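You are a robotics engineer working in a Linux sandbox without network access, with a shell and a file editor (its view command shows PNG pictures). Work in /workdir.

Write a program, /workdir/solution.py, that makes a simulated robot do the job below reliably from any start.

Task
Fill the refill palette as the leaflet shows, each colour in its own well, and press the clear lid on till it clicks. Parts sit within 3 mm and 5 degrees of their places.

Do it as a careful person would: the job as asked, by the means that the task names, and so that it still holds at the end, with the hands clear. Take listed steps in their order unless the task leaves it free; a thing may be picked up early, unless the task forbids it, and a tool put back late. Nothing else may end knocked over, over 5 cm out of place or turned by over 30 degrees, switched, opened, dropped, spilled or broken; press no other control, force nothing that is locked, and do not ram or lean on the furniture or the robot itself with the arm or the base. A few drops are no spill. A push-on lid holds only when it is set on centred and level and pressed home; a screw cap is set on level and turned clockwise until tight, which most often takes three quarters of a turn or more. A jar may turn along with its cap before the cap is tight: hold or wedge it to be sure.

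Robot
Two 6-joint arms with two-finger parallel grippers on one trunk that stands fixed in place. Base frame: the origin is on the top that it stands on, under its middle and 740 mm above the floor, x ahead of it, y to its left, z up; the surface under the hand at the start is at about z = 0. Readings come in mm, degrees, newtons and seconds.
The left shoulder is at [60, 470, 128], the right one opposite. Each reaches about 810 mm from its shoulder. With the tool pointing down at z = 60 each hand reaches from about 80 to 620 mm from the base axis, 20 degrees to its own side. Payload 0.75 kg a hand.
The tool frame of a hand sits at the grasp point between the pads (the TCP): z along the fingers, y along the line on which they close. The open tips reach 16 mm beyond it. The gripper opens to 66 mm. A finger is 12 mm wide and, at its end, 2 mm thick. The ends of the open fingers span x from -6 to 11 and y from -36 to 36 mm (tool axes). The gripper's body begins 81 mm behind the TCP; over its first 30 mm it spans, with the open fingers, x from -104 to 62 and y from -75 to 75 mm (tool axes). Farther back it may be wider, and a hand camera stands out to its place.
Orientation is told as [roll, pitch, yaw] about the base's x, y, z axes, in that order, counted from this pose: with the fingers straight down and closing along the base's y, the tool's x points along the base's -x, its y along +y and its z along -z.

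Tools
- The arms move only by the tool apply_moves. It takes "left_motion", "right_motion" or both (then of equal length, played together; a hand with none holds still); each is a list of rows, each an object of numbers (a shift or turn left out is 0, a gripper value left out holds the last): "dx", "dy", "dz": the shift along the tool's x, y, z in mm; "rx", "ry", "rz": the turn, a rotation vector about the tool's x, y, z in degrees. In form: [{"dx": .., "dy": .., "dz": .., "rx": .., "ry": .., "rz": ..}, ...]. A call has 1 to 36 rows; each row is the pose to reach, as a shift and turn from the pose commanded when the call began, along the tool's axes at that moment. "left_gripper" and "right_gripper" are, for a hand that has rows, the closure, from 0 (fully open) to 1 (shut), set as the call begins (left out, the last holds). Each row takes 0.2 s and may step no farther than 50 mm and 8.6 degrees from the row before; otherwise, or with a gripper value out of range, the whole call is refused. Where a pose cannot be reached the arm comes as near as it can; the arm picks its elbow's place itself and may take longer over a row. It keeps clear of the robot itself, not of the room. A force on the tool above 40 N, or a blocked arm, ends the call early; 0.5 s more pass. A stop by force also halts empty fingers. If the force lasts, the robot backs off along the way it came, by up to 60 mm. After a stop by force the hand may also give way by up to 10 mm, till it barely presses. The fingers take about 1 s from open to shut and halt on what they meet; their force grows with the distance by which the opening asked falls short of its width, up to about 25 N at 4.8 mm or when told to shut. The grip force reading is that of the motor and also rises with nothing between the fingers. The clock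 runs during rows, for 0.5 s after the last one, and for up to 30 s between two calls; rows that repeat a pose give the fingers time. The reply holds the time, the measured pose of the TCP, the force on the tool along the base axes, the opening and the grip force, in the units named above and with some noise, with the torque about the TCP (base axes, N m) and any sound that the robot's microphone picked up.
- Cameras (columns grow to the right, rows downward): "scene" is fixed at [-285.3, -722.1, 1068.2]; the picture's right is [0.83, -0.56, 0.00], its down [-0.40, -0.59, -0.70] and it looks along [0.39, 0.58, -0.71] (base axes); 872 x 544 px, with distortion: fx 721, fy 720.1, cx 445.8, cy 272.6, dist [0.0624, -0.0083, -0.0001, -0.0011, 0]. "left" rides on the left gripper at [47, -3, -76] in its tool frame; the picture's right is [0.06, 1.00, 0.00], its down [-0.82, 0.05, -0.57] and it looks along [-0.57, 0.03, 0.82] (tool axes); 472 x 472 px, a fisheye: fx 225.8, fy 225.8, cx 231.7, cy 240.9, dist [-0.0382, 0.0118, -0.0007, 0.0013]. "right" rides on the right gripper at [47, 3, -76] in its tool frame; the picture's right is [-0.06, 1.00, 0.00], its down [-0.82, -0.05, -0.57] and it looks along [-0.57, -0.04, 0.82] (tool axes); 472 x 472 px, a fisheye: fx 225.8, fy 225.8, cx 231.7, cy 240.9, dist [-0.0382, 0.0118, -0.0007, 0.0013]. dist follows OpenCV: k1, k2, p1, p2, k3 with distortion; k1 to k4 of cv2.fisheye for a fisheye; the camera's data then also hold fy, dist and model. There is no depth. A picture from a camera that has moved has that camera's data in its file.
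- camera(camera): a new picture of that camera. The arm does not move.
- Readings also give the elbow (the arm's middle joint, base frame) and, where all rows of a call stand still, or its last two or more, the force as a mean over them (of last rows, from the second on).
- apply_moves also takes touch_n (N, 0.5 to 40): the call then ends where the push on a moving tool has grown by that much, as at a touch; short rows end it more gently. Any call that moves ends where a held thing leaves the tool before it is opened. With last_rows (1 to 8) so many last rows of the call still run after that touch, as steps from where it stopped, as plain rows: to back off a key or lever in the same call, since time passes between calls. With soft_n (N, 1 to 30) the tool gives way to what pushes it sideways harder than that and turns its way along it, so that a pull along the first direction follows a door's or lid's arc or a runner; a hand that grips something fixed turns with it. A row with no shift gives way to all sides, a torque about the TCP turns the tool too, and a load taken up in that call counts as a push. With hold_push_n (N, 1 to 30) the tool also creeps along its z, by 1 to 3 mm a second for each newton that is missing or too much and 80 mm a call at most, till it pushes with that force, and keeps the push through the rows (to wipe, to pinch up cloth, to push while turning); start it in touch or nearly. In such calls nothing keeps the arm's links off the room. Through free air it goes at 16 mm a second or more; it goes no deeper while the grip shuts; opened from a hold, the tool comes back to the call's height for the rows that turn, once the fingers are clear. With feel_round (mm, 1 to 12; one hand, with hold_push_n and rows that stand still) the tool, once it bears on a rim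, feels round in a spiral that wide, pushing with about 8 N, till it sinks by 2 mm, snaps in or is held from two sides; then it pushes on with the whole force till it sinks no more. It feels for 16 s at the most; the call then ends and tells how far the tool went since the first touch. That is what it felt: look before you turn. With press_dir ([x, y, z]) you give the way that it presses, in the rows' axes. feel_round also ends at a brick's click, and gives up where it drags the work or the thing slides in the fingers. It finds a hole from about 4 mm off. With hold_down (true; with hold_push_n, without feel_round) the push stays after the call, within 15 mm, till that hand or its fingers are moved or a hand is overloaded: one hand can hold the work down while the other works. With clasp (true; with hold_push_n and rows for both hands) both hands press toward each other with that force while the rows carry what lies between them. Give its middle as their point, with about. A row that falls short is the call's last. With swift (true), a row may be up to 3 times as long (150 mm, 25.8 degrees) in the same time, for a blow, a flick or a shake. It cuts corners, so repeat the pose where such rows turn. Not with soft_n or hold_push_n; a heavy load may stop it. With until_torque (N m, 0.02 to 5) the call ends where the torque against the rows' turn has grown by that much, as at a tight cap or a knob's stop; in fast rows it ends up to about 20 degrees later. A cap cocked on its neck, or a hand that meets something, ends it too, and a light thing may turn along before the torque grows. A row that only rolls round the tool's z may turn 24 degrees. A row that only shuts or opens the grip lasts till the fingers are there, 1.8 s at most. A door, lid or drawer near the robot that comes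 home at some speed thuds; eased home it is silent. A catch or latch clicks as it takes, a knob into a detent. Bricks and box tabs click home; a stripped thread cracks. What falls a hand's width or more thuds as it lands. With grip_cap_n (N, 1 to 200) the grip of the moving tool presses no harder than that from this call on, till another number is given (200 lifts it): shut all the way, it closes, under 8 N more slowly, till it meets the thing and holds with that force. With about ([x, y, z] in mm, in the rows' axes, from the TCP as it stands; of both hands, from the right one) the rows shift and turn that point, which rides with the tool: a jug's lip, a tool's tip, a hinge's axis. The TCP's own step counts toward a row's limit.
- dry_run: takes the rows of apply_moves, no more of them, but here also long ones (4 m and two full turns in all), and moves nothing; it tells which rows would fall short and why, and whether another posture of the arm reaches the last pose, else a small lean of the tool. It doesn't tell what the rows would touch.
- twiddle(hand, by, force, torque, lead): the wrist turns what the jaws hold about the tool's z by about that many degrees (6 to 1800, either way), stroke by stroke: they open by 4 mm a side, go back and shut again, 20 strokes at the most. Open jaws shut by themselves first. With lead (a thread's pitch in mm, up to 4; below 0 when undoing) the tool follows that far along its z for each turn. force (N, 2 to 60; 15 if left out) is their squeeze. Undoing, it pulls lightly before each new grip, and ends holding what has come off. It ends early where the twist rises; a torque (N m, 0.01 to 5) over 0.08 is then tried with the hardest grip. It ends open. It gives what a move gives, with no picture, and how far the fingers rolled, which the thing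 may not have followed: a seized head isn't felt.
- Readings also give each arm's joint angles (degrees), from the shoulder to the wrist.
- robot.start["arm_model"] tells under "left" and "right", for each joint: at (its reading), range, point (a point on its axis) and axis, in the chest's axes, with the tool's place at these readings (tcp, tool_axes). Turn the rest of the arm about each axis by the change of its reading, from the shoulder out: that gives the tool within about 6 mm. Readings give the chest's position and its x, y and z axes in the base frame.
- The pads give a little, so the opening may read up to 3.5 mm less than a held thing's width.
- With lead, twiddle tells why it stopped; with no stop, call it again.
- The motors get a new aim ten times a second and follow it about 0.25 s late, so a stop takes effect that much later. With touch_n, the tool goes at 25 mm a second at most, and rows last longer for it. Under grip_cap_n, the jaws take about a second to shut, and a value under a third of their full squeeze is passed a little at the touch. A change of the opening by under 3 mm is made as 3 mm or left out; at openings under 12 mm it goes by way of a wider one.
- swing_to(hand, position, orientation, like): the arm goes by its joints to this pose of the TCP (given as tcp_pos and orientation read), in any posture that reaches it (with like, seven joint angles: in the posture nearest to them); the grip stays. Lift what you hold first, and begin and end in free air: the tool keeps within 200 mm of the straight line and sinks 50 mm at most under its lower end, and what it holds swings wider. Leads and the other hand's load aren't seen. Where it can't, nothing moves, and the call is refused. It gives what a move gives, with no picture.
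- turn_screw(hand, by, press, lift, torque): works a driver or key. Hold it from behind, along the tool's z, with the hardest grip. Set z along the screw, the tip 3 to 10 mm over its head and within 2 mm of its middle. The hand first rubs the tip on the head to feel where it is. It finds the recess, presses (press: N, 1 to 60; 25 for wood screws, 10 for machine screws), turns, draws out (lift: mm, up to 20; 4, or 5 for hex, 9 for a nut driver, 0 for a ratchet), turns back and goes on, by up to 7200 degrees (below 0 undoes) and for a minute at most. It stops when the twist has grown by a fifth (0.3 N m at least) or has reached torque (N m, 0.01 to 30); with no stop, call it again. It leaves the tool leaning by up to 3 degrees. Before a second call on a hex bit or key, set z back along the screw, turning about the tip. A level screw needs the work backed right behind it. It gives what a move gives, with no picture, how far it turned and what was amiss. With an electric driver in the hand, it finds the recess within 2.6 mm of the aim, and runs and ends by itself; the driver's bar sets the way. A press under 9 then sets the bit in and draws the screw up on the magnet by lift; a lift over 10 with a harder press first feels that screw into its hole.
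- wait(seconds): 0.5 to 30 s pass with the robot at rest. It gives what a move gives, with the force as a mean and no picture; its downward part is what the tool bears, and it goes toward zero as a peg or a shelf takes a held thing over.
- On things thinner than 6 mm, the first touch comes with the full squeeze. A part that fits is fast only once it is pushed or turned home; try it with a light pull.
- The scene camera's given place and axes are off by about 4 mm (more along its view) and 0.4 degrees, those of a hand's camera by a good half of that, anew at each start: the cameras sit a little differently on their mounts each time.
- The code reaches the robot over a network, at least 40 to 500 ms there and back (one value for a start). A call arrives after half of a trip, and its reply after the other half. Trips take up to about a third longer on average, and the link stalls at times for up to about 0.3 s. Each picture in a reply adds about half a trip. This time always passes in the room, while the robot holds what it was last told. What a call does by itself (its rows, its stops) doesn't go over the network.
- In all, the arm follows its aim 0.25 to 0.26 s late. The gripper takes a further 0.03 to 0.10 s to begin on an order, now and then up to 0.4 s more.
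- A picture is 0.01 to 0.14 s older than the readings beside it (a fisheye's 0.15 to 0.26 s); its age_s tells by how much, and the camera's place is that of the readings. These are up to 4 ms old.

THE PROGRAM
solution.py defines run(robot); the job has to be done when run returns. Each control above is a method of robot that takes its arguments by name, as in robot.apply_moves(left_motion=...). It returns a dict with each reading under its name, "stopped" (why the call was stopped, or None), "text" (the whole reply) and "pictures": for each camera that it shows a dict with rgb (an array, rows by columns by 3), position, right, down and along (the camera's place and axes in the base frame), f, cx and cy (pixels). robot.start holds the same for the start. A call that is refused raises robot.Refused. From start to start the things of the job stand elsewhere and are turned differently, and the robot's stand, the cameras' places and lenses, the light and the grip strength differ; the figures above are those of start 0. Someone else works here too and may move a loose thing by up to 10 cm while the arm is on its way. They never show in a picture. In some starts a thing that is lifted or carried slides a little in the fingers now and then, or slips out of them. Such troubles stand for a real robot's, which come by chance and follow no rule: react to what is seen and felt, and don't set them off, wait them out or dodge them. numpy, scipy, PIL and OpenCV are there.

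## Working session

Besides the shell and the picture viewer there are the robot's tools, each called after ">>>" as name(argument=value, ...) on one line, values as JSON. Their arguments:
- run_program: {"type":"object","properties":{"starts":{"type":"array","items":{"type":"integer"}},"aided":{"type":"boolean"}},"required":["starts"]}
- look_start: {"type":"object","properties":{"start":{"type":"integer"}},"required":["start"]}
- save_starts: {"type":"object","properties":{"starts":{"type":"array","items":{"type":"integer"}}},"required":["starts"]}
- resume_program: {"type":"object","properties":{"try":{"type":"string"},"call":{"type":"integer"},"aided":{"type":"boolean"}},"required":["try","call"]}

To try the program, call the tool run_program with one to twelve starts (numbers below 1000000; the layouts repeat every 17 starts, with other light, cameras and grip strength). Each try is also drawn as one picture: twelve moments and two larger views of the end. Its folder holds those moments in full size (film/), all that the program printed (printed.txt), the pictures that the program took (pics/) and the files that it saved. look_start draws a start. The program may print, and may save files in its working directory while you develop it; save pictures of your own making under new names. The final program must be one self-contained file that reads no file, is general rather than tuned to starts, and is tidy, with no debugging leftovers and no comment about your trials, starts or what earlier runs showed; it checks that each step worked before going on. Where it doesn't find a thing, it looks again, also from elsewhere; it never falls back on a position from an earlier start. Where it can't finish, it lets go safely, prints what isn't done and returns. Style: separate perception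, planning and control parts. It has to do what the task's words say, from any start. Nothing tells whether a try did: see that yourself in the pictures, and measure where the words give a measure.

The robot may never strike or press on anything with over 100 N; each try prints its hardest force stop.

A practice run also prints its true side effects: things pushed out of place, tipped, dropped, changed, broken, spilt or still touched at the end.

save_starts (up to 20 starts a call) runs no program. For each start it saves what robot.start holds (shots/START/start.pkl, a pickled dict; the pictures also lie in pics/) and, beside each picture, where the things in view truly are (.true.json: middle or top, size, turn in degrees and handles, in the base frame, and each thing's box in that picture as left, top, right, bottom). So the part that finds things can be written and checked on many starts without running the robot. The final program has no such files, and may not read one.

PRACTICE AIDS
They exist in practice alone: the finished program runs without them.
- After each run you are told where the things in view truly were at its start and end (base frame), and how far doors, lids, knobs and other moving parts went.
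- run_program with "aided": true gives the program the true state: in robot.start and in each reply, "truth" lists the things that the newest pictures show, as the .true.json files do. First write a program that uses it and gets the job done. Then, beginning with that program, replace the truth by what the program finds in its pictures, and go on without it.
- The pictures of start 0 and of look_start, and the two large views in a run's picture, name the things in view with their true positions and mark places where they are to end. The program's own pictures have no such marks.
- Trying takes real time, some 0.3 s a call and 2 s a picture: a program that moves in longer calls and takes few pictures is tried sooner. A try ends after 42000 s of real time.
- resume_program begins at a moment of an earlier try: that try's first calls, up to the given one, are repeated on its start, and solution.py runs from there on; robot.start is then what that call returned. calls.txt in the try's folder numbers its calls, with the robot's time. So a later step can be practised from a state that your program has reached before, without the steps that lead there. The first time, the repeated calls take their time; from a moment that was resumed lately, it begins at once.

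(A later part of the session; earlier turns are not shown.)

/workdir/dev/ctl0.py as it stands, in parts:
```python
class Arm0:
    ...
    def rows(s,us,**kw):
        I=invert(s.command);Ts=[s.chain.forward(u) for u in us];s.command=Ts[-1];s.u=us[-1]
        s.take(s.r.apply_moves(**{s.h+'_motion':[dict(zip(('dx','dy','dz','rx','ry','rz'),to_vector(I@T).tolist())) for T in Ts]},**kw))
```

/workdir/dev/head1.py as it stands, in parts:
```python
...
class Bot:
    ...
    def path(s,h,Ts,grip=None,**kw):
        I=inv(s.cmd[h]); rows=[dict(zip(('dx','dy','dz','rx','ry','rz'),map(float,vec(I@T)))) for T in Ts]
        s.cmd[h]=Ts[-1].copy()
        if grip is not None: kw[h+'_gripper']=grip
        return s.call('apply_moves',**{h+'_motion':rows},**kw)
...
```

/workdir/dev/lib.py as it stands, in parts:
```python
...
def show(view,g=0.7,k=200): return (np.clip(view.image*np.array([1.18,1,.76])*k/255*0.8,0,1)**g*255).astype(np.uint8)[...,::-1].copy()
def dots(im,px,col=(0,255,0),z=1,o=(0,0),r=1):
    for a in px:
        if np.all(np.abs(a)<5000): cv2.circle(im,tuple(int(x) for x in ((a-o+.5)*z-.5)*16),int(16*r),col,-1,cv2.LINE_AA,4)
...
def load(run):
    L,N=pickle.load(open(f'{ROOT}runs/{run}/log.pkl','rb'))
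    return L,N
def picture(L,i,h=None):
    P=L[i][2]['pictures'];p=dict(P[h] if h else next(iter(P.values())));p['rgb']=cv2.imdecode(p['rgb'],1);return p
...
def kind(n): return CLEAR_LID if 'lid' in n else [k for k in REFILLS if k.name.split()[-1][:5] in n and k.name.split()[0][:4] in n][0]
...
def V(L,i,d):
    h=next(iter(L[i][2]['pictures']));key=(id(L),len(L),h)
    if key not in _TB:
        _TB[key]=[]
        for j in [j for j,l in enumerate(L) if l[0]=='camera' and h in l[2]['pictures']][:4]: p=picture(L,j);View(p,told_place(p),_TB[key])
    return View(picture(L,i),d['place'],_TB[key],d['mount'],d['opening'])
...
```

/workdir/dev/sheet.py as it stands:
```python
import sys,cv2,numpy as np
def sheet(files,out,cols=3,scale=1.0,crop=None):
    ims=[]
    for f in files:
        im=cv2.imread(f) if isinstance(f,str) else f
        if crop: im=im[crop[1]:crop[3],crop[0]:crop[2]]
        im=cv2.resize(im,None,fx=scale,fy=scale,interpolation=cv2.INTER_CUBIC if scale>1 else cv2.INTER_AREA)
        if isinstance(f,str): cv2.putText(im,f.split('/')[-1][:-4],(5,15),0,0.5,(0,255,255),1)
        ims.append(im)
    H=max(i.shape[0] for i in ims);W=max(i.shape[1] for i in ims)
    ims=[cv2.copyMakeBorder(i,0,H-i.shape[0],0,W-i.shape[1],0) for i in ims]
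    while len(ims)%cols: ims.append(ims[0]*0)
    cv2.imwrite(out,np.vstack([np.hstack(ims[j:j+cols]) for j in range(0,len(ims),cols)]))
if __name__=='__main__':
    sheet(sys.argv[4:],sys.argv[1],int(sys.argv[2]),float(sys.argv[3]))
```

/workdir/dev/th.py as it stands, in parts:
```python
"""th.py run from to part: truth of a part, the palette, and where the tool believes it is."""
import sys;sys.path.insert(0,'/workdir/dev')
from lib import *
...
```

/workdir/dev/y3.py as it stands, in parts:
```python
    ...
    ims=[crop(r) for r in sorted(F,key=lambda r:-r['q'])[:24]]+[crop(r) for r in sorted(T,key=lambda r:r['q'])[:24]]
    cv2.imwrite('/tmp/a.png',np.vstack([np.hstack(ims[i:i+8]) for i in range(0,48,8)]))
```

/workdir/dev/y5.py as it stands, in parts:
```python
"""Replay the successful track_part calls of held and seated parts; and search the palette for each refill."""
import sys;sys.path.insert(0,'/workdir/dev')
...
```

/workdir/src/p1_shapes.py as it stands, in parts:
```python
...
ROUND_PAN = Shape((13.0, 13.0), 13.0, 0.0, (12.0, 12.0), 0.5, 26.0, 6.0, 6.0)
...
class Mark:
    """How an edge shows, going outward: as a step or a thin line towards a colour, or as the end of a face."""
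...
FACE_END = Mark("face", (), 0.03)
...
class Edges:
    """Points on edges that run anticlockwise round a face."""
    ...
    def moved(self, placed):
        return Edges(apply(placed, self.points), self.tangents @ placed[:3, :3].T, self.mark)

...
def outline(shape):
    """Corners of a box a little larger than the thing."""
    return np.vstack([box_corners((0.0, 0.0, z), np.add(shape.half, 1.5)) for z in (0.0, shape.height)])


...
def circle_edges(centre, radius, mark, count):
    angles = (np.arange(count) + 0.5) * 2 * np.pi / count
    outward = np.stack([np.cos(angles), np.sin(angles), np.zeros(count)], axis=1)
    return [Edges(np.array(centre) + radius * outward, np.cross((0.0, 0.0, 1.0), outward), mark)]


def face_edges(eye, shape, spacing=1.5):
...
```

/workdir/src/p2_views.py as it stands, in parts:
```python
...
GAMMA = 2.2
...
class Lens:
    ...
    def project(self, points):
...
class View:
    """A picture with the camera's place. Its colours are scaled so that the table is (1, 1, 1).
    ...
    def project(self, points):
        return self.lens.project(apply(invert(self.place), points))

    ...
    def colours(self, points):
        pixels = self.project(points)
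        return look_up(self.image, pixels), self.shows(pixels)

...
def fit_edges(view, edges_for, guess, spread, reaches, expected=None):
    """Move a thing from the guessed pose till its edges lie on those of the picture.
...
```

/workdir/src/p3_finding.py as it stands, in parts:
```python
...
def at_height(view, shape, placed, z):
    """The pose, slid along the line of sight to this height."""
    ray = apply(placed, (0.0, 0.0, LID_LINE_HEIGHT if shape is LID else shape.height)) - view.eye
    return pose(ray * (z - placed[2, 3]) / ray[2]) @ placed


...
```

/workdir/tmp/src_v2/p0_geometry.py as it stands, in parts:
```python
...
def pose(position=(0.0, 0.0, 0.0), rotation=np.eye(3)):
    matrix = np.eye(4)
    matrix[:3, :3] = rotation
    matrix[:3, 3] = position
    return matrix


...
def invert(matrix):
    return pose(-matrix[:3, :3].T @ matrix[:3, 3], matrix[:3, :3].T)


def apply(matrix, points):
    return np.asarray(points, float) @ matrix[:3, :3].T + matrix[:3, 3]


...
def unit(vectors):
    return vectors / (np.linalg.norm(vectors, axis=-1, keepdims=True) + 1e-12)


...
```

```bash
cd /workdir; cat > dev/zm.py <<'P'
"""zm.py run:call ...: zoom on the tracked part, raw and with each fit."""
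import sys;sys.path.insert(0,'/workdir/dev')
from lib import *
ims=[];C={}
opt=dict(a[1:].split('=') for a in sys.argv[1:] if a[0]=='-');z=int(opt.get('z',4));r=int(opt.get('c',42));n=int(opt.get('n',4))
for a in [a for a in sys.argv[1:] if a[0]!='-']:
    run,c=a.split(':');c=int(c)
    if run not in C: C[run]=load(run)
    L,N=C[run];d=[d for i,t,d in N if i==c and t=='look'][0];v=V(L,c,d)
    tp=[d for i,t,d in N if i==c and t=='track_part' and d['fit'] and opt.get('p','') in d['part']];k=kind(tp[0]['part'])
    ctr=v.project(apply(tp[0]['fit']['pose'],(0,0,k.shape.height))).astype(int)
    raw=cv2.copyMakeBorder(picture(L,c)['rgb'][...,::-1],r,r,r,r,0)[ctr[1]:ctr[1]+2*r,ctr[0]:ctr[0]+2*r]
    im=cv2.resize((np.clip(raw/255.*float(opt.get('g',1.2)),0,1)**.8*255).astype(np.uint8),None,fx=z,fy=z,interpolation=cv2.INTER_CUBIC)
    if 'raw' not in opt:
      for d,col in zip([d for d in tp if d['part']==tp[0]['part']],((0,255,0),(0,0,255),(255,255,0))):
        T=d['fit']['pose'];dots(im,np.vstack([v.project(e.moved(T).points) for e in face_edges(apply(invert(T),v.eye),k.shape,3)]),col,z,ctr-r,r=1)
    cv2.putText(im,a[4:],(5,15),0,.5,(0,255,255),1);ims.append(im)
ims+=[np.zeros_like(ims[0])]*(-len(ims)%n)
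cv2.imwrite('/tmp/a.png',np.vstack([np.hstack(ims[i:i+n]) for i in range(0,len(ims),n)]))
P
python3 dev/zm.py 016_start14:{129,131,136,139,143,147,149,154} -p=purple
```

```text
(no output)
```

View /tmp/a.png

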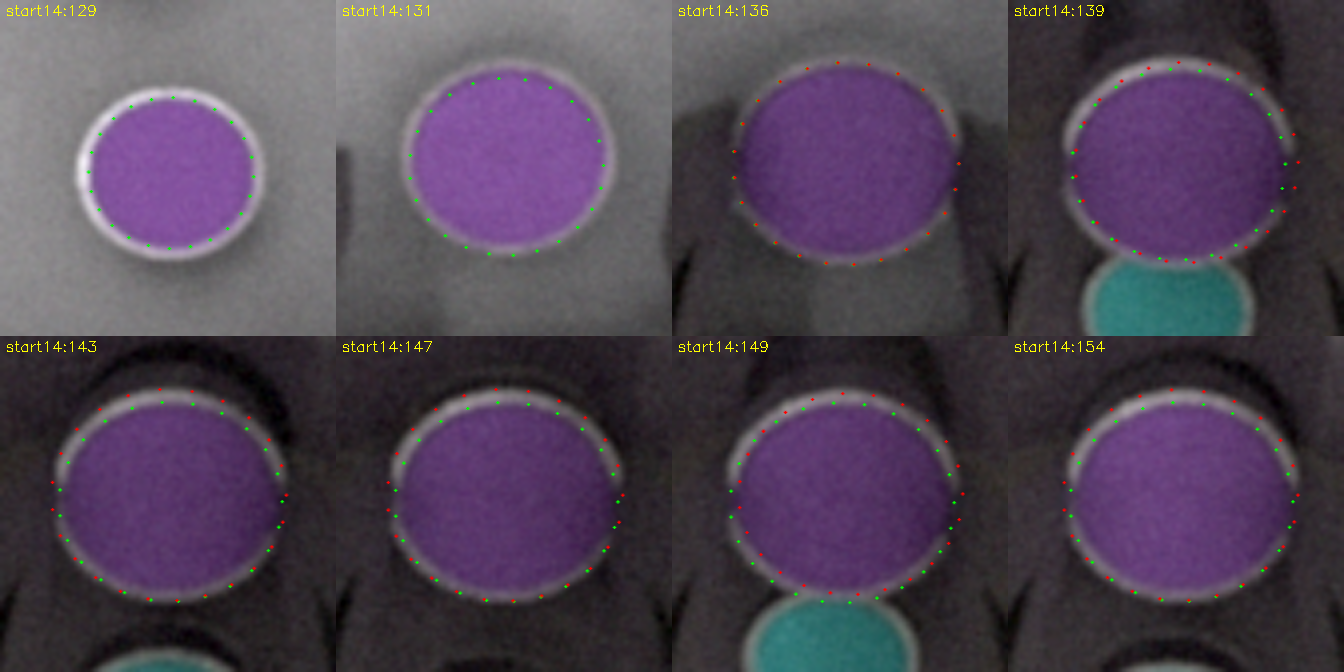

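```bash
cd /workdir; cat > dev/y7.py <<'P'
"""Collect views of held and resting refills with their true height, as small pickled views."""
import sys;sys.path.insert(0,'/workdir/dev')
from lib import *
out=[]
for run in sys.argv[1:]:
    L,N=load(run);looks={i:d for i,t,d in N if t=='look'};cur=None;carry=0
    parts={}
    for i,t,d in N:
        if t=='put_in_place': cur=d['part'];carry+=1
        if t=='look': parts[i]=(cur,carry)
    for i,d in looks.items():
        name,carry=parts[i]
        if name is None or 'lid' in name: continue
        tp=[e for j,t,e in N if j==i and t=='track_part' and e['fit'] and e['part']==name]
        t=[t for t in L[i][2]['truth'] if name.split()[-1][:5] in t['name'] and name.split()[0][:4] in t['name']]
        if not tp or not t or t[0]['tilt']>2: continue
        t=t[0];k=kind(name);e=max(tp,key=lambda e:e['fit']['count'])
        if np.linalg.norm(e['fit']['pose'][:2,3]-t['centre'][:2])>16 or d['tool'][2,3]>100: continue
        held=d['opening']<k.shape.grip_width+1
        z=t['centre'][2]-k.shape.height/2
        if not held: z=min((0,4,8,10,14),key=lambda h:abs(h-z-.2))
        v=V(L,i,d);v.image=v.image.astype(np.float16)
        out.append(dict(run=run,call=i,name=name,carry=carry,held=held,z=z,tool=d['tool'],hand=d['hand'],old=e['fit']['pose'],view=v.__dict__|{'lens':v.lens.__dict__}))
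pickle.dump(out,open('tmp/y7.pkl','wb'));print(len(out))
P
python3 dev/y7.py 016_start{0,3,6,7,9,11,13,14}; ls -la tmp/y7.pkl; free -g | head -2
```

```text
679
-rw-r--r-- 1 agent agent 1059522286 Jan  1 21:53 tmp/y7.pkl
               total        used        free      shared  buff/cache   available
Mem:               3           0           2           0           1           3
```

```bash
cd /workdir; python3 - <<'P'
s=open('dev/y7.py').read()
s=s.replace("v=V(L,i,d);v.image=v.image.astype(np.float16)","""v=V(L,i,d);px=v.project(apply(e['fit']['pose'],outline(k.shape)));lo=np.clip(px.min(0)-22,0,470).astype(int);hi=np.clip(px.max(0)+22,2,472).astype(int)
        v.image=v.image[lo[1]:hi[1],lo[0]:hi[0]].copy();v.free=v.free[lo[1]:hi[1],lo[0]:hi[0]].copy();v.lens.centre=v.lens.centre-lo""")
open('dev/y7.py','w').write(s)
P
python3 dev/y7.py 016_start{0,3,6,7,9,11,13,14}; ls -la tmp/y7.pkl
cat > dev/y8.py <<'P'
import sys;sys.path.insert(0,'/workdir/dev')
import lib
from lib import *
from collections import defaultdict
D=pickle.load(open('tmp/y7.pkl','rb'))
for r in D:
    v=View.__new__(View);v.__dict__.update(r['view']);l=Lens.__new__(Lens);l.__dict__.update(v.lens);v.lens=l;r['v']=v
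def evaluate(fitter,names,tag='',per=True):
    rng=np.random.default_rng(0);rows=defaultdict(list)
    for r in D:
        k=kind(r['name'])
        if not any(n in r['name'] for n in names): continue
        v=r['v'];g0=at_height(v,k.shape,r['old'],r['z']);res=[]
        for t in range(2):
            g=pose(rng.normal(0,(.8,.8,2)))@g0
            f=fitter(v,k,g,r['held'])
            res.append((f.pose[2,3]-r['z'],*apply(invert(r['tool']),at_height(v,k.shape,f.pose,r['z'])[:3,3])[:2],f.support))
        r['res']=np.array(res);rows[(r['name'] if per else 'all',r['held'])].append(r)
    for key,rs in sorted(rows.items(),key=lambda x:(x[0][1],x[0][0])):
        a=np.array([r['res'] for r in rs]);s='%s %-7s %s n%3d dz %5.1f sd %.1f max %.1f  repeat %.2f sup %.2f/%.2f'%(tag,key[0][:7],'held' if key[1] else 'rest',len(rs),a[...,0].mean(),a[...,0].std(),np.abs(a[...,0]-a[...,0].mean()).max(),np.sqrt(np.mean(np.sum((a[:,0,1:3]-a[:,1,1:3])**2,1))),np.median(a[...,3]),a[...,3].min())
        if key[1]:
            g=defaultdict(list)
            for r in rs: g[(r['run'],r['carry'])]+=list(r['res'][:,1:3])
            s+=' in-carry sd %s y %.2f'%(np.sqrt(np.mean(np.vstack([np.array(x)-np.mean(x,0) for x in g.values()])**2,0)),a[...,2].std())
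        print(s)
FREE=(2.,2.,20.,.7,.7,4.)
def old(v,k,g,held): return fit_edges(v,lambda eye:face_edges(eye,k.shape),g,FREE,(4,3,2,2))
NEUTRAL=unit(np.array([.85,1,1.32]))
def chroma_mark(k,least=.015):
    c=np.array(k.colours[0]);u=c-(c@NEUTRAL)*NEUTRAL;return Mark('step',tuple(-unit(u)),least)
def with_mark(k,eye,m): return [Edges(e.points,e.tangents,m) if e.mark is FACE_END else e for e in face_edges(eye,k.shape)]
def chroma(v,k,g,held):
    m=chroma_mark(k) if 'black' not in k.name else Mark('step',(.58,.58,.58),.02)
    return fit_edges(v,lambda eye:with_mark(k,eye,m),g,FREE,(4,3,2,2))
if __name__=='__main__':
    evaluate(old,('eyesh','blush','brush','gloss'),'old');evaluate(chroma,('eyesh','blush','brush','gloss'),'chr')
P
time python3 dev/y8.py
```

```text
679
-rw-r--r-- 1 agent agent 120507725 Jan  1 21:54 tmp/y7.pkl
old black e rest n 32 dz   0.9 sd 1.5 max 4.4  repeat 0.02 sup 1.00/0.73
old brown e rest n 32 dz   1.3 sd 1.6 max 4.1  repeat 0.20 sup 1.00/0.56
old brush   rest n 39 dz   0.2 sd 1.5 max 8.9  repeat 1.60 sup 0.95/0.45
old cream e rest n 39 dz   5.4 sd 4.0 max 7.9  repeat 0.03 sup 0.98/0.67
old gold ey rest n 32 dz   1.1 sd 2.0 max 7.7  repeat 0.22 sup 1.00/0.73
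old lip glo rest n 39 dz  -1.5 sd 2.8 max 9.0  repeat 0.67 sup 0.82/0.56
old orange  rest n 34 dz   0.7 sd 1.0 max 2.9  repeat 0.52 sup 0.96/0.45
old pink bl rest n 44 dz   2.9 sd 2.9 max 7.0  repeat 0.19 sup 0.89/0.63
old purple  rest n 34 dz   1.0 sd 2.5 max 8.5  repeat 0.24 sup 1.00/0.54
old teal ey rest n 32 dz   1.3 sd 2.5 max 8.9  repeat 0.17 sup 1.00/0.65
old black e held n 33 dz   1.2 sd 0.9 max 3.0  repeat 0.05 sup 0.91/0.57 in-carry sd [0.25 0.07] y 0.13
old brown e held n 27 dz   1.9 sd 1.4 max 6.4  repeat 0.30 sup 0.85/0.42 in-carry sd [0.44 0.17] y 0.22
old brush   held n 31 dz   1.5 sd 0.7 max 1.6  repeat 0.02 sup 0.86/0.69 in-carry sd [0.19 0.17] y 0.21
old cream e held n 21 dz   1.6 sd 2.1 max 4.4  repeat 0.64 sup 0.79/0.25 in-carry sd [0.64 0.23] y 0.29
old gold ey held n 24 dz   0.4 sd 1.0 max 2.8  repeat 0.19 sup 0.91/0.54 in-carry sd [0.27 0.12] y 0.30
old lip glo held n 41 dz   0.1 sd 1.7 max 5.7  repeat 0.59 sup 0.80/0.47 in-carry sd [0.44 0.29] y 0.35
old orange  held n 46 dz   1.4 sd 0.9 max 2.6  repeat 0.04 sup 0.90/0.62 in-carry sd [0.32 0.08] y 0.14
old pink bl held n 39 dz   2.1 sd 1.7 max 7.7  repeat 0.55 sup 0.81/0.38 in-carry sd [0.43 0.42] y 0.45
old purple  held n 36 dz   1.5 sd 2.1 max 6.2  repeat 0.53 sup 0.88/0.43 in-carry sd [0.46 0.27] y 0.29
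old teal ey held n 24 dz   1.1 sd 1.1 max 4.1  repeat 0.20 sup 0.91/0.68 in-carry sd [0.27 0.1 ] y 0.12
chr black e rest n 32 dz   0.8 sd 1.5 max 4.3  repeat 0.02 sup 1.00/0.90
chr brown e rest n 32 dz   1.7 sd 0.9 max 2.1  repeat 0.02 sup 1.00/0.85
chr brush   rest n 39 dz   0.2 sd 1.4 max 9.0  repeat 1.32 sup 0.97/0.43
chr cream e rest n 39 dz  -2.8 sd 1.7 max 3.5  repeat 0.02 sup 1.00/0.77
chr gold ey rest n 32 dz   2.3 sd 0.6 max 1.8  repeat 0.02 sup 1.00/0.92
chr lip glo rest n 39 dz  -1.2 sd 2.5 max 8.0  repeat 0.57 sup 0.87/0.61
chr orange  rest n 34 dz   1.4 sd 0.8 max 2.2  repeat 0.55 sup 1.00/0.47
chr pink bl rest n 44 dz   1.2 sd 0.7 max 1.9  repeat 0.32 sup 1.00/0.50
chr purple  rest n 34 dz  -5.6 sd 6.7 max 18.1  repeat 0.46 sup 0.75/0.65
chr teal ey rest n 32 dz  -5.2 sd 9.0 max 20.4  repeat 0.52 sup 0.98/0.62
chr black e held n 33 dz   1.2 sd 0.9 max 3.0  repeat 0.35 sup 0.92/0.26 in-carry sd [0.33 0.18] y 0.20
chr brown e held n 27 dz   0.8 sd 1.7 max 3.8  repeat 0.13 sup 0.72/0.44 in-carry sd [0.28 0.1 ] y 0.13
chr brush   held n 31 dz   1.1 sd 0.7 max 1.7  repeat 0.06 sup 0.87/0.65 in-carry sd [0.19 0.14] y 0.17
chr cream e held n 21 dz  -0.9 sd 2.3 max 6.9  repeat 0.84 sup 0.49/0.00 in-carry sd [0.46 0.45] y 0.52
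chr gold ey held n 24 dz   1.5 sd 1.3 max 4.7  repeat 0.23 sup 0.97/0.56 in-carry sd [0.3  0.15] y 0.16
chr lip glo held n 41 dz   0.1 sd 1.9 max 6.0  repeat 0.75 sup 0.82/0.50 in-carry sd [0.47 0.42] y 0.48
chr orange  held n 46 dz   0.9 sd 0.7 max 2.2  repeat 0.03 sup 0.98/0.85 in-carry sd [0.23 0.07] y 0.11
chr pink bl held n 39 dz   1.1 sd 0.8 max 1.7  repeat 0.02 sup 0.96/0.75 in-carry sd [0.23 0.1 ] y 0.13
chr purple  held n 36 dz  -0.8 sd 2.5 max 5.8  repeat 0.74 sup 0.87/0.27 in-carry sd [0.51 0.26] y 0.30
chr teal ey held n 24 dz   1.6 sd 3.0 max 8.9  repeat 0.70 sup 0.93/0.58 in-carry sd [0.64 0.27] y 0.35
real	0m18.596s
user	0m18.684s
sys	0m0.076s
```

```bash
cd /workdir; cat > dev/y9.py <<'P'
import sys;sys.path.insert(0,'/workdir/dev')
from y8 import *
evaluate(chroma,('purple','teal'),'chr')
for nm in ('purple','teal'):
    rs=[r for r in D if nm in r['name'] and not r['held']]
    print([(r['run'][9:],r['call'],round(r['res'][0,0],1)) for r in rs])
rs=[r for r in D if 'teal' in r['name'] and not r['held']];r=min(rs,key=lambda r:r['res'][0,0])
v=r['v'];T=at_height(v,ROUND_PAN,r['old'],r['z'])
for a in (0,90,180,270):
    rad=np.arange(9,16,.5);p=np.c_[rad*np.cos(np.radians(a)),rad*np.sin(np.radians(a)),rad*0+13]
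    print(a);print(v.colours(apply(T,p))[0].T)
P
python3 dev/y9.py
```

```text
chr purple  rest n 34 dz  -4.4 sd 6.0 max 18.1  repeat 0.42 sup 0.74/0.60
chr teal ey rest n 32 dz  -5.7 sd 8.9 max 19.9  repeat 0.40 sup 0.98/0.65
chr purple  held n 36 dz  -0.6 sd 2.3 max 6.0  repeat 0.68 sup 0.89/0.44 in-carry sd [0.42 0.29] y 0.35
chr teal ey held n 24 dz   1.5 sd 2.7 max 4.3  repeat 0.75 sup 0.91/0.65 in-carry sd [0.69 0.32] y 0.41
[('0', 133, np.float64(-2.8)), ('0', 135, np.float64(0.6)), ('0', 156, np.float64(6.4)), ('0', 158, np.float64(-15.7)), ('3', 150, np.float64(-2.4)), ('3', 152, np.float64(-2.6)), ('3', 170, np.float64(-2.7)), ('3', 172, np.float64(-14.2)), ('6', 153, np.float64(-4.6)), ('6', 155, np.float64(4.5)), ('6', 175, np.float64(-1.7)), ('6', 177, np.float64(-1.9)), ('7', 124, np.float64(-12.7)), ('7', 126, np.float64(-1.7)), ('7', 145, np.float64(-1.4)), ('7', 147, np.float64(-13.4)), ('9', 253, np.float64(-1.9)), ('9', 255, np.float64(-0.2)), ('9', 275, np.float64(-1.8)), ('9', 277, np.float64(-14.0)), ('11', 141, np.float64(-1.1)), ('11', 143, np.float64(-1.5)), ('11', 166, np.float64(-2.6)), ('11', 168, np.float64(-14.1)), ('13', 152, np.float64(-1.4)), ('13', 154, np.float64(-0.1)), ('13', 179, np.float64(-1.2)), ('13', 181, np.float64(-14.3)), ('14', 129, np.float64(-6.4)), ('14', 131, np.float64(-1.0)), ('14', 221, np.float64(-6.0)), ('14', 223, np.float64(3.9)), ('14', 256, np.float64(5.3)), ('14', 258, np.float64(-22.5))]
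[('0', 109, np.float64(-2.8)), ('0', 111, np.float64(0.1)), ('0', 129, np.float64(5.4)), ('0', 131, np.float64(-16.5)), ('3', 123, np.float64(-1.6)), ('3', 125, np.float64(6.1)), ('3', 146, np.float64(-2.2)), ('3', 148, np.float64(-17.2)), ('6', 128, np.float64(-2.8)), ('6', 130, np.float64(5.9)), ('6', 149, np.float64(-1.9)), ('6', 151, np.float64(-18.6)), ('7', 102, np.float64(-11.7)), ('7', 104, np.float64(-1.8)), ('7', 120, np.float64(-9.7)), ('7', 122, np.float64(-14.3)), ('9', 227, np.float64(-13.4)), ('9', 229, np.float64(-1.3)), ('9', 249, np.float64(-1.1)), ('9', 251, np.float64(-14.9)), ('11', 108, np.float64(-1.8)), ('11', 110, np.float64(5.0)), ('11', 137, np.float64(-10.5)), ('11', 139, np.float64(-15.6)), ('13', 123, np.float64(-14.1)), ('13', 125, np.float64(-9.0)), ('13', 148, np.float64(-0.2)), ('13', 150, np.float64(-15.4)), ('14', 101, np.float64(7.1)), ('14', 103, np.float64(6.3)), ('14', 125, np.float64(-1.8)), ('14', 127, np.float64(-25.5))]
0
[[0.26 0.26 0.27 0.3  0.39 0.54 0.73 0.84 0.84 0.73 0.54 0.39 0.35 0.37]
 [0.85 0.84 0.82 0.82 0.85 0.95 1.09 1.15 1.08 0.9  0.65 0.46 0.39 0.42]
 [1.09 1.09 1.07 1.06 1.1  1.23 1.43 1.51 1.42 1.19 0.86 0.61 0.52 0.56]]
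90
[[0.23 0.23 0.23 0.26 0.33 0.49 0.69 0.8  0.78 0.65 0.46 0.32 0.29 0.29]
 [0.77 0.77 0.76 0.75 0.77 0.85 1.   1.07 0.99 0.8  0.55 0.36 0.32 0.31]
 [1.01 0.99 0.97 0.96 0.98 1.11 1.3  1.39 1.29 1.04 0.72 0.5  0.44 0.43]]
180
[[0.29 0.3  0.32 0.38 0.49 0.69 0.89 1.   0.99 0.86 0.76 0.72 0.73 0.74]
 [0.89 0.89 0.88 0.88 0.92 1.06 1.2  1.28 1.22 1.03 0.89 0.82 0.83 0.84]
 [1.14 1.14 1.13 1.13 1.19 1.37 1.55 1.65 1.57 1.34 1.16 1.07 1.07 1.08]]
270
[[0.29 0.29 0.31 0.37 0.5  0.72 0.96 1.09 1.06 0.95 0.84 0.83 0.87 0.89]
 [0.9  0.9  0.89 0.89 0.95 1.11 1.32 1.41 1.34 1.16 1.01 0.97 1.   1.01]
 [1.16 1.16 1.15 1.16 1.23 1.45 1.73 1.85 1.74 1.51 1.31 1.26 1.3  1.32]]
```

```bash
cd /workdir; cat > dev/y9.py <<'P'
import sys;sys.path.insert(0,'/workdir/dev')
from y8 import *
import y8
oc=lib.contrast
def contrast2(profiles,mark):
    if mark.style=='colour':
        lin=profiles if STATE['n']%2 else profiles**GAMMA
        STATE['n']+=1
        s=lin@np.array(mark.cue,np.float32)
        return (s[:,4:-8]-s[:,8:-4])/(np.maximum(s.max(axis=1,keepdims=True),0)+.01)
    return oc(profiles,mark)
STATE={'n':0};lib.contrast=contrast2
def mk(neutral,least):
    n=unit(np.array(neutral)**GAMMA)
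    def f(v,k,g,held):
        c=np.array(k.colours[0])**GAMMA;u=unit(c-(c@n)*n)
        m=Mark('colour',tuple(u),least)
        return fit_edges(v,lambda eye:with_mark(k,eye,m),g,FREE,(4,3,2,2))
    return f
if __name__=='__main__':
    evaluate(mk((.85,1,1.3),.1),('eyesh','blush','brush','gloss'),'lin')
P
python3 dev/y9.py
```

```text
lin black e rest n 32 dz   7.2 sd 4.0 max 12.4  repeat 0.83 sup 0.85/0.12
lin brown e rest n 32 dz   5.1 sd 3.0 max 6.8  repeat 0.03 sup 1.00/0.75
lin brush   rest n 39 dz   0.2 sd 1.5 max 9.6  repeat 1.55 sup 0.98/0.41
lin cream e rest n 39 dz   2.2 sd 2.3 max 5.7  repeat 0.05 sup 0.96/0.46
lin gold ey rest n 32 dz   5.7 sd 1.6 max 3.4  repeat 0.02 sup 1.00/0.92
lin lip glo rest n 39 dz  -1.6 sd 2.4 max 7.0  repeat 0.46 sup 0.88/0.61
lin orange  rest n 34 dz   3.1 sd 1.8 max 4.2  repeat 0.55 sup 1.00/0.49
lin pink bl rest n 44 dz   2.8 sd 1.7 max 3.3  repeat 0.02 sup 0.99/0.80
lin purple  rest n 34 dz   4.7 sd 2.8 max 6.5  repeat 0.20 sup 1.00/0.75
lin teal ey rest n 32 dz   5.2 sd 1.8 max 4.2  repeat 0.01 sup 1.00/1.00
lin black e held n 33 dz   3.0 sd 3.5 max 8.0  repeat 1.32 sup 0.42/0.06 in-carry sd [0.86 0.27] y 0.34
lin brown e held n 27 dz   1.2 sd 2.4 max 7.1  repeat 0.35 sup 0.56/0.31 in-carry sd [0.39 0.18] y 0.20
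lin brush   held n 31 dz   1.4 sd 0.7 max 1.7  repeat 0.21 sup 0.89/0.72 in-carry sd [0.19 0.17] y 0.19
lin cream e held n 21 dz   0.3 sd 1.9 max 4.9  repeat 0.92 sup 0.62/0.00 in-carry sd [0.61 0.39] y 0.45
lin gold ey held n 24 dz   3.3 sd 0.9 max 3.6  repeat 0.21 sup 0.92/0.32 in-carry sd [0.23 0.14] y 0.15
lin lip glo held n 41 dz  -0.0 sd 1.7 max 6.3  repeat 0.69 sup 0.81/0.50 in-carry sd [0.47 0.46] y 0.50
lin orange  held n 46 dz   1.3 sd 1.0 max 3.5  repeat 0.56 sup 0.88/0.06 in-carry sd [0.4  0.21] y 0.23
lin pink bl held n 39 dz   1.3 sd 1.2 max 2.7  repeat 0.69 sup 0.87/0.15 in-carry sd [0.49 0.2 ] y 0.26
lin purple  held n 36 dz   2.3 sd 1.8 max 5.4  repeat 0.29 sup 1.00/0.53 in-carry sd [0.29 0.13] y 0.15
lin teal ey held n 24 dz   3.4 sd 0.9 max 4.7  repeat 0.16 sup 1.00/0.91 in-carry sd [0.26 0.04] y 0.07
```

```bash
cd /workdir; cat > dev/y9.py <<'P'
import sys;sys.path.insert(0,'/workdir/dev')
from y8 import *
import y8
oc=lib.contrast
STATE={'n':0,'g':1.0}
def contrast2(profiles,mark):
    if mark.style=='colour':
        p=profiles**(STATE['g']/GAMMA) if STATE['n']%2 else profiles**STATE['g']
        STATE['n']+=1
        s=p@np.array(mark.cue,np.float32)
        return (s[:,4:-8]-s[:,8:-4])
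    return oc(profiles,mark)
lib.contrast=contrast2
def mk(neutral,least,g):
    n=unit(np.array(neutral)**g)
    def f(v,k,g0,held):
        STATE['g']=g
        c=np.array(k.colours[0])**g;u=unit(c-(c@n)*n)
        m=Mark('colour',tuple(u),least*(c@u))
        return fit_edges(v,lambda eye:with_mark(k,eye,m),g0,FREE,(4,3,2,2))
    return f
if __name__=='__main__':
    evaluate(mk((.85,1,1.3),.04,1.0),('cream','gold','brown','teal','purple','blush','brush','gloss'),'g1.0')
    evaluate(mk((.85,1,1.3),.04,1.4),('cream','gold','brown','teal','purple','blush'),'g1.4')
P
python3 dev/y9.py
```

```text
g1.0 brown e rest n 32 dz  -2.6 sd 3.7 max 8.5  repeat 0.05 sup 1.00/0.79
g1.0 brush   rest n 39 dz   0.7 sd 1.1 max 6.0  repeat 0.37 sup 0.77/0.65
g1.0 cream e rest n 39 dz  -0.0 sd 2.1 max 4.3  repeat 0.03 sup 1.00/0.88
g1.0 gold ey rest n 32 dz  -2.0 sd 2.2 max 4.8  repeat 0.02 sup 1.00/0.94
g1.0 lip glo rest n 39 dz  -0.7 sd 2.9 max 9.3  repeat 0.95 sup 0.72/0.59
g1.0 orange  rest n 34 dz   0.6 sd 1.5 max 3.7  repeat 0.02 sup 1.00/0.88
g1.0 pink bl rest n 44 dz   0.9 sd 1.6 max 4.4  repeat 0.55 sup 1.00/0.47
g1.0 purple  rest n 34 dz  -3.5 sd 2.2 max 5.6  repeat 0.02 sup 1.00/0.98
g1.0 teal ey rest n 32 dz  -3.8 sd 2.2 max 6.3  repeat 0.02 sup 1.00/0.94
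g1.0 brown e held n 27 dz  -0.7 sd 1.1 max 2.1  repeat 0.05 sup 0.88/0.41 in-carry sd [0.28 0.07] y 0.16
g1.0 brush   held n 31 dz   1.9 sd 1.1 max 5.8  repeat 0.44 sup 0.78/0.59 in-carry sd [0.33 0.16] y 0.17
g1.0 cream e held n 21 dz  -0.2 sd 2.2 max 9.0  repeat 1.32 sup 0.64/0.11 in-carry sd [0.79 0.37] y 0.42
g1.0 gold ey held n 24 dz  -0.2 sd 0.9 max 2.0  repeat 0.05 sup 0.96/0.74 in-carry sd [0.26 0.12] y 0.16
g1.0 lip glo held n 41 dz   0.1 sd 1.7 max 7.6  repeat 1.19 sup 0.79/0.31 in-carry sd [0.81 0.38] y 0.40
g1.0 orange  held n 46 dz   1.1 sd 1.0 max 2.0  repeat 0.34 sup 0.94/0.22 in-carry sd [0.36 0.15] y 0.21
g1.0 pink bl held n 39 dz   1.6 sd 0.7 max 1.6  repeat 0.91 sup 0.94/0.22 in-carry sd [0.44 0.4 ] y 0.42
g1.0 purple  held n 36 dz  -1.5 sd 0.9 max 4.7  repeat 0.74 sup 0.97/0.00 in-carry sd [0.5  0.07] y 0.11
g1.0 teal ey held n 24 dz  -0.5 sd 0.9 max 2.1  repeat 0.05 sup 1.00/0.76 in-carry sd [0.31 0.09] y 0.17
g1.4 brown e rest n 32 dz   2.2 sd 2.8 max 8.9  repeat 0.30 sup 0.92/0.69
g1.4 cream e rest n 39 dz   0.5 sd 2.0 max 4.9  repeat 0.04 sup 0.99/0.65
g1.4 gold ey rest n 32 dz   1.6 sd 1.8 max 4.4  repeat 0.15 sup 0.98/0.81
g1.4 orange  rest n 34 dz   2.0 sd 1.1 max 2.6  repeat 0.02 sup 1.00/0.88
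g1.4 pink bl rest n 44 dz   1.8 sd 0.8 max 1.7  repeat 0.42 sup 1.00/0.47
g1.4 purple  rest n 34 dz  -0.2 sd 1.3 max 3.5  repeat 0.20 sup 0.96/0.75
g1.4 teal ey rest n 32 dz   2.0 sd 2.5 max 7.9  repeat 0.03 sup 1.00/0.81
g1.4 brown e held n 27 dz   0.4 sd 1.4 max 4.3  repeat 0.13 sup 0.69/0.06 in-carry sd [0.27 0.11] y 0.18
g1.4 cream e held n 21 dz  -0.3 sd 2.2 max 10.9  repeat 1.35 sup 0.60/0.09 in-carry sd [0.89 0.13] y 0.18
g1.4 gold ey held n 24 dz   2.1 sd 0.9 max 1.7  repeat 0.04 sup 0.91/0.55 in-carry sd [0.22 0.09] y 0.11
g1.4 orange  held n 46 dz   1.1 sd 1.0 max 4.8  repeat 0.39 sup 0.94/0.19 in-carry sd [0.3  0.16] y 0.23
g1.4 pink bl held n 39 dz   1.5 sd 0.7 max 1.2  repeat 0.46 sup 0.92/0.35 in-carry sd [0.21 0.31] y 0.34
g1.4 purple  held n 36 dz   0.2 sd 0.9 max 2.2  repeat 0.09 sup 0.91/0.74 in-carry sd [0.27 0.08] y 0.13
g1.4 teal ey held n 24 dz   1.9 sd 1.1 max 2.5  repeat 0.03 sup 1.00/0.83 in-carry sd [0.28 0.05] y 0.09
```

```bash
cd /workdir; python3 - <<'P'
s=open('dev/y9.py').read()
s=s.replace("g0,FREE,(4,3,2,2))","g0,FREE,(8,5,3,2,2))")
s=s[:s.index("if __name__")]+'''
def blk(v,k,g,held): return fit_edges(v,lambda eye:with_mark(k,eye,Mark('step',(.58,.58,.58),.03)),g,FREE,(8,5,3,2,2))
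def old8(v,k,g,held): return fit_edges(v,lambda eye:face_edges(eye,k.shape),g,FREE,(8,5,3,2,2))
if __name__=='__main__':
    evaluate(mk((.85,1,1.3),.04,1.2),('cream','gold','brown','teal','purple','blush','gloss','brush'),'g1.2')
    evaluate(blk,('black',),'blk');evaluate(old8,('black','cream','gloss','brush'),'old8')
'''
open('dev/y9.py','w').write(s)
P
python3 dev/y9.py
```

```text
g1.2 brown e rest n 32 dz  -0.6 sd 2.7 max 7.7  repeat 0.06 sup 0.94/0.67
g1.2 brush   rest n 39 dz   0.6 sd 0.9 max 2.8  repeat 0.05 sup 0.89/0.72
g1.2 cream e rest n 39 dz   0.2 sd 2.0 max 4.5  repeat 0.03 sup 1.00/0.85
g1.2 gold ey rest n 32 dz  -0.7 sd 2.0 max 4.4  repeat 0.03 sup 0.98/0.85
g1.2 lip glo rest n 39 dz  -1.2 sd 2.3 max 5.3  repeat 0.41 sup 0.72/0.56
g1.2 orange  rest n 34 dz   1.2 sd 0.9 max 2.6  repeat 0.02 sup 1.00/0.86
g1.2 pink bl rest n 44 dz   1.4 sd 1.0 max 3.1  repeat 0.02 sup 1.00/0.92
g1.2 purple  rest n 34 dz  -2.6 sd 2.1 max 4.4  repeat 0.03 sup 1.00/0.81
g1.2 teal ey rest n 32 dz  -1.5 sd 2.8 max 6.3  repeat 0.18 sup 0.98/0.77
g1.2 brown e held n 27 dz  -0.2 sd 1.2 max 2.8  repeat 0.07 sup 0.78/0.46 in-carry sd [0.28 0.1 ] y 0.19
g1.2 brush   held n 31 dz   1.7 sd 0.6 max 1.4  repeat 0.03 sup 0.84/0.60 in-carry sd [0.19 0.1 ] y 0.13
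g1.2 cream e held n 21 dz  -0.3 sd 1.8 max 6.1  repeat 0.91 sup 0.61/0.08 in-carry sd [0.56 0.3 ] y 0.34
g1.2 gold ey held n 24 dz   0.9 sd 1.1 max 2.5  repeat 0.06 sup 0.94/0.55 in-carry sd [0.26 0.13] y 0.18
g1.2 lip glo held n 41 dz  -0.5 sd 1.2 max 2.5  repeat 0.45 sup 0.78/0.64 in-carry sd [0.31 0.34] y 0.41
g1.2 orange  held n 46 dz   1.1 sd 0.8 max 1.5  repeat 0.03 sup 0.94/0.72 in-carry sd [0.22 0.15] y 0.21
g1.2 pink bl held n 39 dz   1.5 sd 0.7 max 1.4  repeat 0.03 sup 0.96/0.77 in-carry sd [0.23 0.1 ] y 0.17
g1.2 purple  held n 36 dz  -0.8 sd 0.8 max 2.4  repeat 0.04 sup 0.96/0.76 in-carry sd [0.28 0.06] y 0.13
g1.2 teal ey held n 24 dz   1.0 sd 1.1 max 2.1  repeat 0.04 sup 1.00/0.88 in-carry sd [0.29 0.07] y 0.16
blk black e rest n 32 dz   0.9 sd 1.5 max 4.1  repeat 0.02 sup 1.00/0.83
blk black e held n 33 dz   1.1 sd 0.9 max 2.9  repeat 0.02 sup 0.93/0.81 in-carry sd [0.25 0.07] y 0.13
old8 black e rest n 32 dz   0.9 sd 1.5 max 4.2  repeat 0.02 sup 1.00/0.75
old8 brush   rest n 39 dz  -0.0 sd 1.4 max 6.6  repeat 0.02 sup 0.95/0.78
old8 cream e rest n 39 dz   5.4 sd 4.0 max 8.0  repeat 0.02 sup 0.96/0.65
old8 lip glo rest n 39 dz  -1.7 sd 2.2 max 5.0  repeat 0.10 sup 0.83/0.56
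old8 black e held n 33 dz   1.2 sd 0.9 max 3.0  repeat 0.03 sup 0.92/0.74 in-carry sd [0.25 0.07] y 0.14
old8 brush   held n 31 dz   1.5 sd 0.7 max 1.7  repeat 0.17 sup 0.86/0.70 in-carry sd [0.19 0.19] y 0.23
old8 cream e held n 21 dz   2.5 sd 1.9 max 4.1  repeat 0.21 sup 0.81/0.50 in-carry sd [0.43 0.21] y 0.26
old8 lip glo held n 41 dz  -0.5 sd 1.3 max 2.5  repeat 0.31 sup 0.80/0.59 in-carry sd [0.32 0.24] y 0.32
```

```bash
cd /workdir; cat > dev/y10.py <<'P'
import sys;sys.path.insert(0,'/workdir/dev')
from y9 import *
def pic(r,f,size=200):
    v=r['v'];k=kind(r['name']);fit=f(v,k,at_height(v,k.shape,r['old'],r['z']),r['held']);z=size/max(v.image.shape[:2])
    im=cv2.resize(show(v,k=260),None,fx=z,fy=z,interpolation=cv2.INTER_CUBIC)
    dots(im,np.vstack([v.project(e.moved(fit.pose).points) for e in face_edges(apply(invert(fit.pose),v.eye),k.shape,4)]),(0,255,0),z,r=.7)
    im=cv2.copyMakeBorder(im,0,size+1-im.shape[0],0,size+1-im.shape[1],0);cv2.putText(im,'%s/%d %.2f dz%.1f'%(r['run'][9:],r['call'],fit.support,fit.pose[2,3]-r['z']),(2,12),0,.42,(0,255,255),1);return im
if __name__=='__main__':
    f=mk((.85,1,1.3),.04,1.2)
    rs=[r for r in D if 'cream' in r['name'] and r['held']][::2][:10]+[r for r in D if 'gloss' in r['name'] and r['held']][::4][:10]
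    ims=[pic(r,f,260) for r in rs];cv2.imwrite('/tmp/a.png',np.vstack([np.hstack(ims[i:i+5]) for i in range(0,20,5)]))
P
python3 dev/y10.py
```

```text
(no output)
```

View /tmp/a.png

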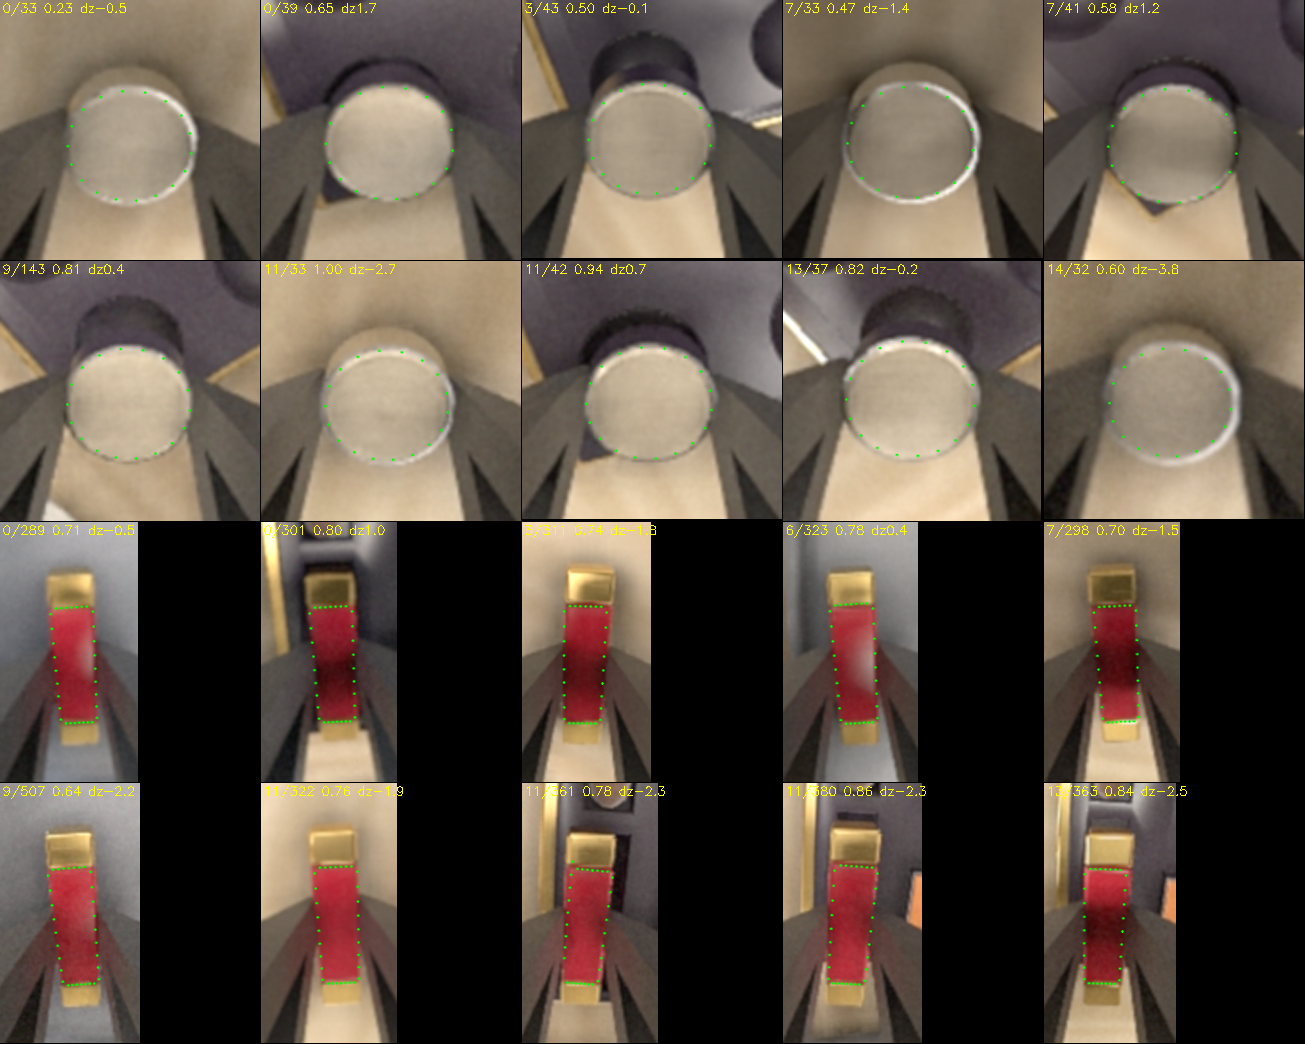

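```bash
cd /workdir; cat > dev/y11.py <<'P'
import sys;sys.path.insert(0,'/workdir/dev')
from y10 import *
def outer(cue,least,r=13.):
    return lambda v,k,g,held: fit_edges(v,lambda eye:circle_edges((0,0,13.),r,Mark('step',cue,least),48),g,FREE,(8,5,3,2,2))
for cue in ((0,0,-1),(0.4,0,-1),(-.33,-.33,-.33)):
    evaluate(outer(cue,.025),('cream',),str(cue))
evaluate(outer((0,0,-1),.025),('black','brown'),'blue')
f=outer((0,0,-1),.025)
rs=[r for r in D if 'cream' in r['name'] and r['held']][::2][:10]+[r for r in D if 'cream' in r['name'] and not r['held']][::4][:10]
ims=[pic(r,f,260) for r in rs];cv2.imwrite('/tmp/a.png',np.vstack([np.hstack(ims[i:i+5]) for i in range(0,20,5)]))
P
python3 dev/y11.py
```

```text
(0, 0, -1) cream e rest n 39 dz  -3.0 sd 2.6 max 5.1  repeat 0.03 sup 1.00/0.79
(0, 0, -1) cream e held n 21 dz  -3.0 sd 2.0 max 4.4  repeat 0.08 sup 0.84/0.66 in-carry sd [0.16 0.23] y 0.27
(0.4, 0, -1) cream e rest n 39 dz  -2.8 sd 2.5 max 5.0  repeat 0.04 sup 0.98/0.75
(0.4, 0, -1) cream e held n 21 dz  -2.8 sd 1.9 max 4.2  repeat 0.08 sup 0.86/0.59 in-carry sd [0.16 0.21] y 0.25
(-0.33, -0.33, -0.33) cream e rest n 39 dz  -3.4 sd 2.7 max 5.1  repeat 0.05 sup 0.98/0.70
(-0.33, -0.33, -0.33) cream e held n 21 dz  -3.2 sd 2.0 max 4.4  repeat 0.08 sup 0.85/0.58 in-carry sd [0.16 0.22] y 0.27
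blue black e rest n 32 dz   1.2 sd 2.2 max 12.7  repeat 0.16 sup 1.00/0.12
blue brown e rest n 32 dz   0.4 sd 2.9 max 10.6  repeat 0.13 sup 1.00/0.10
blue black e held n 33 dz   0.0 sd 3.2 max 12.0  repeat 0.82 sup 0.58/0.21 in-carry sd [1.22 0.12] y 0.13
blue brown e held n 27 dz  -0.7 sd 4.0 max 11.0  repeat 0.71 sup 0.54/0.08 in-carry sd [1.53 0.37] y 0.42
```

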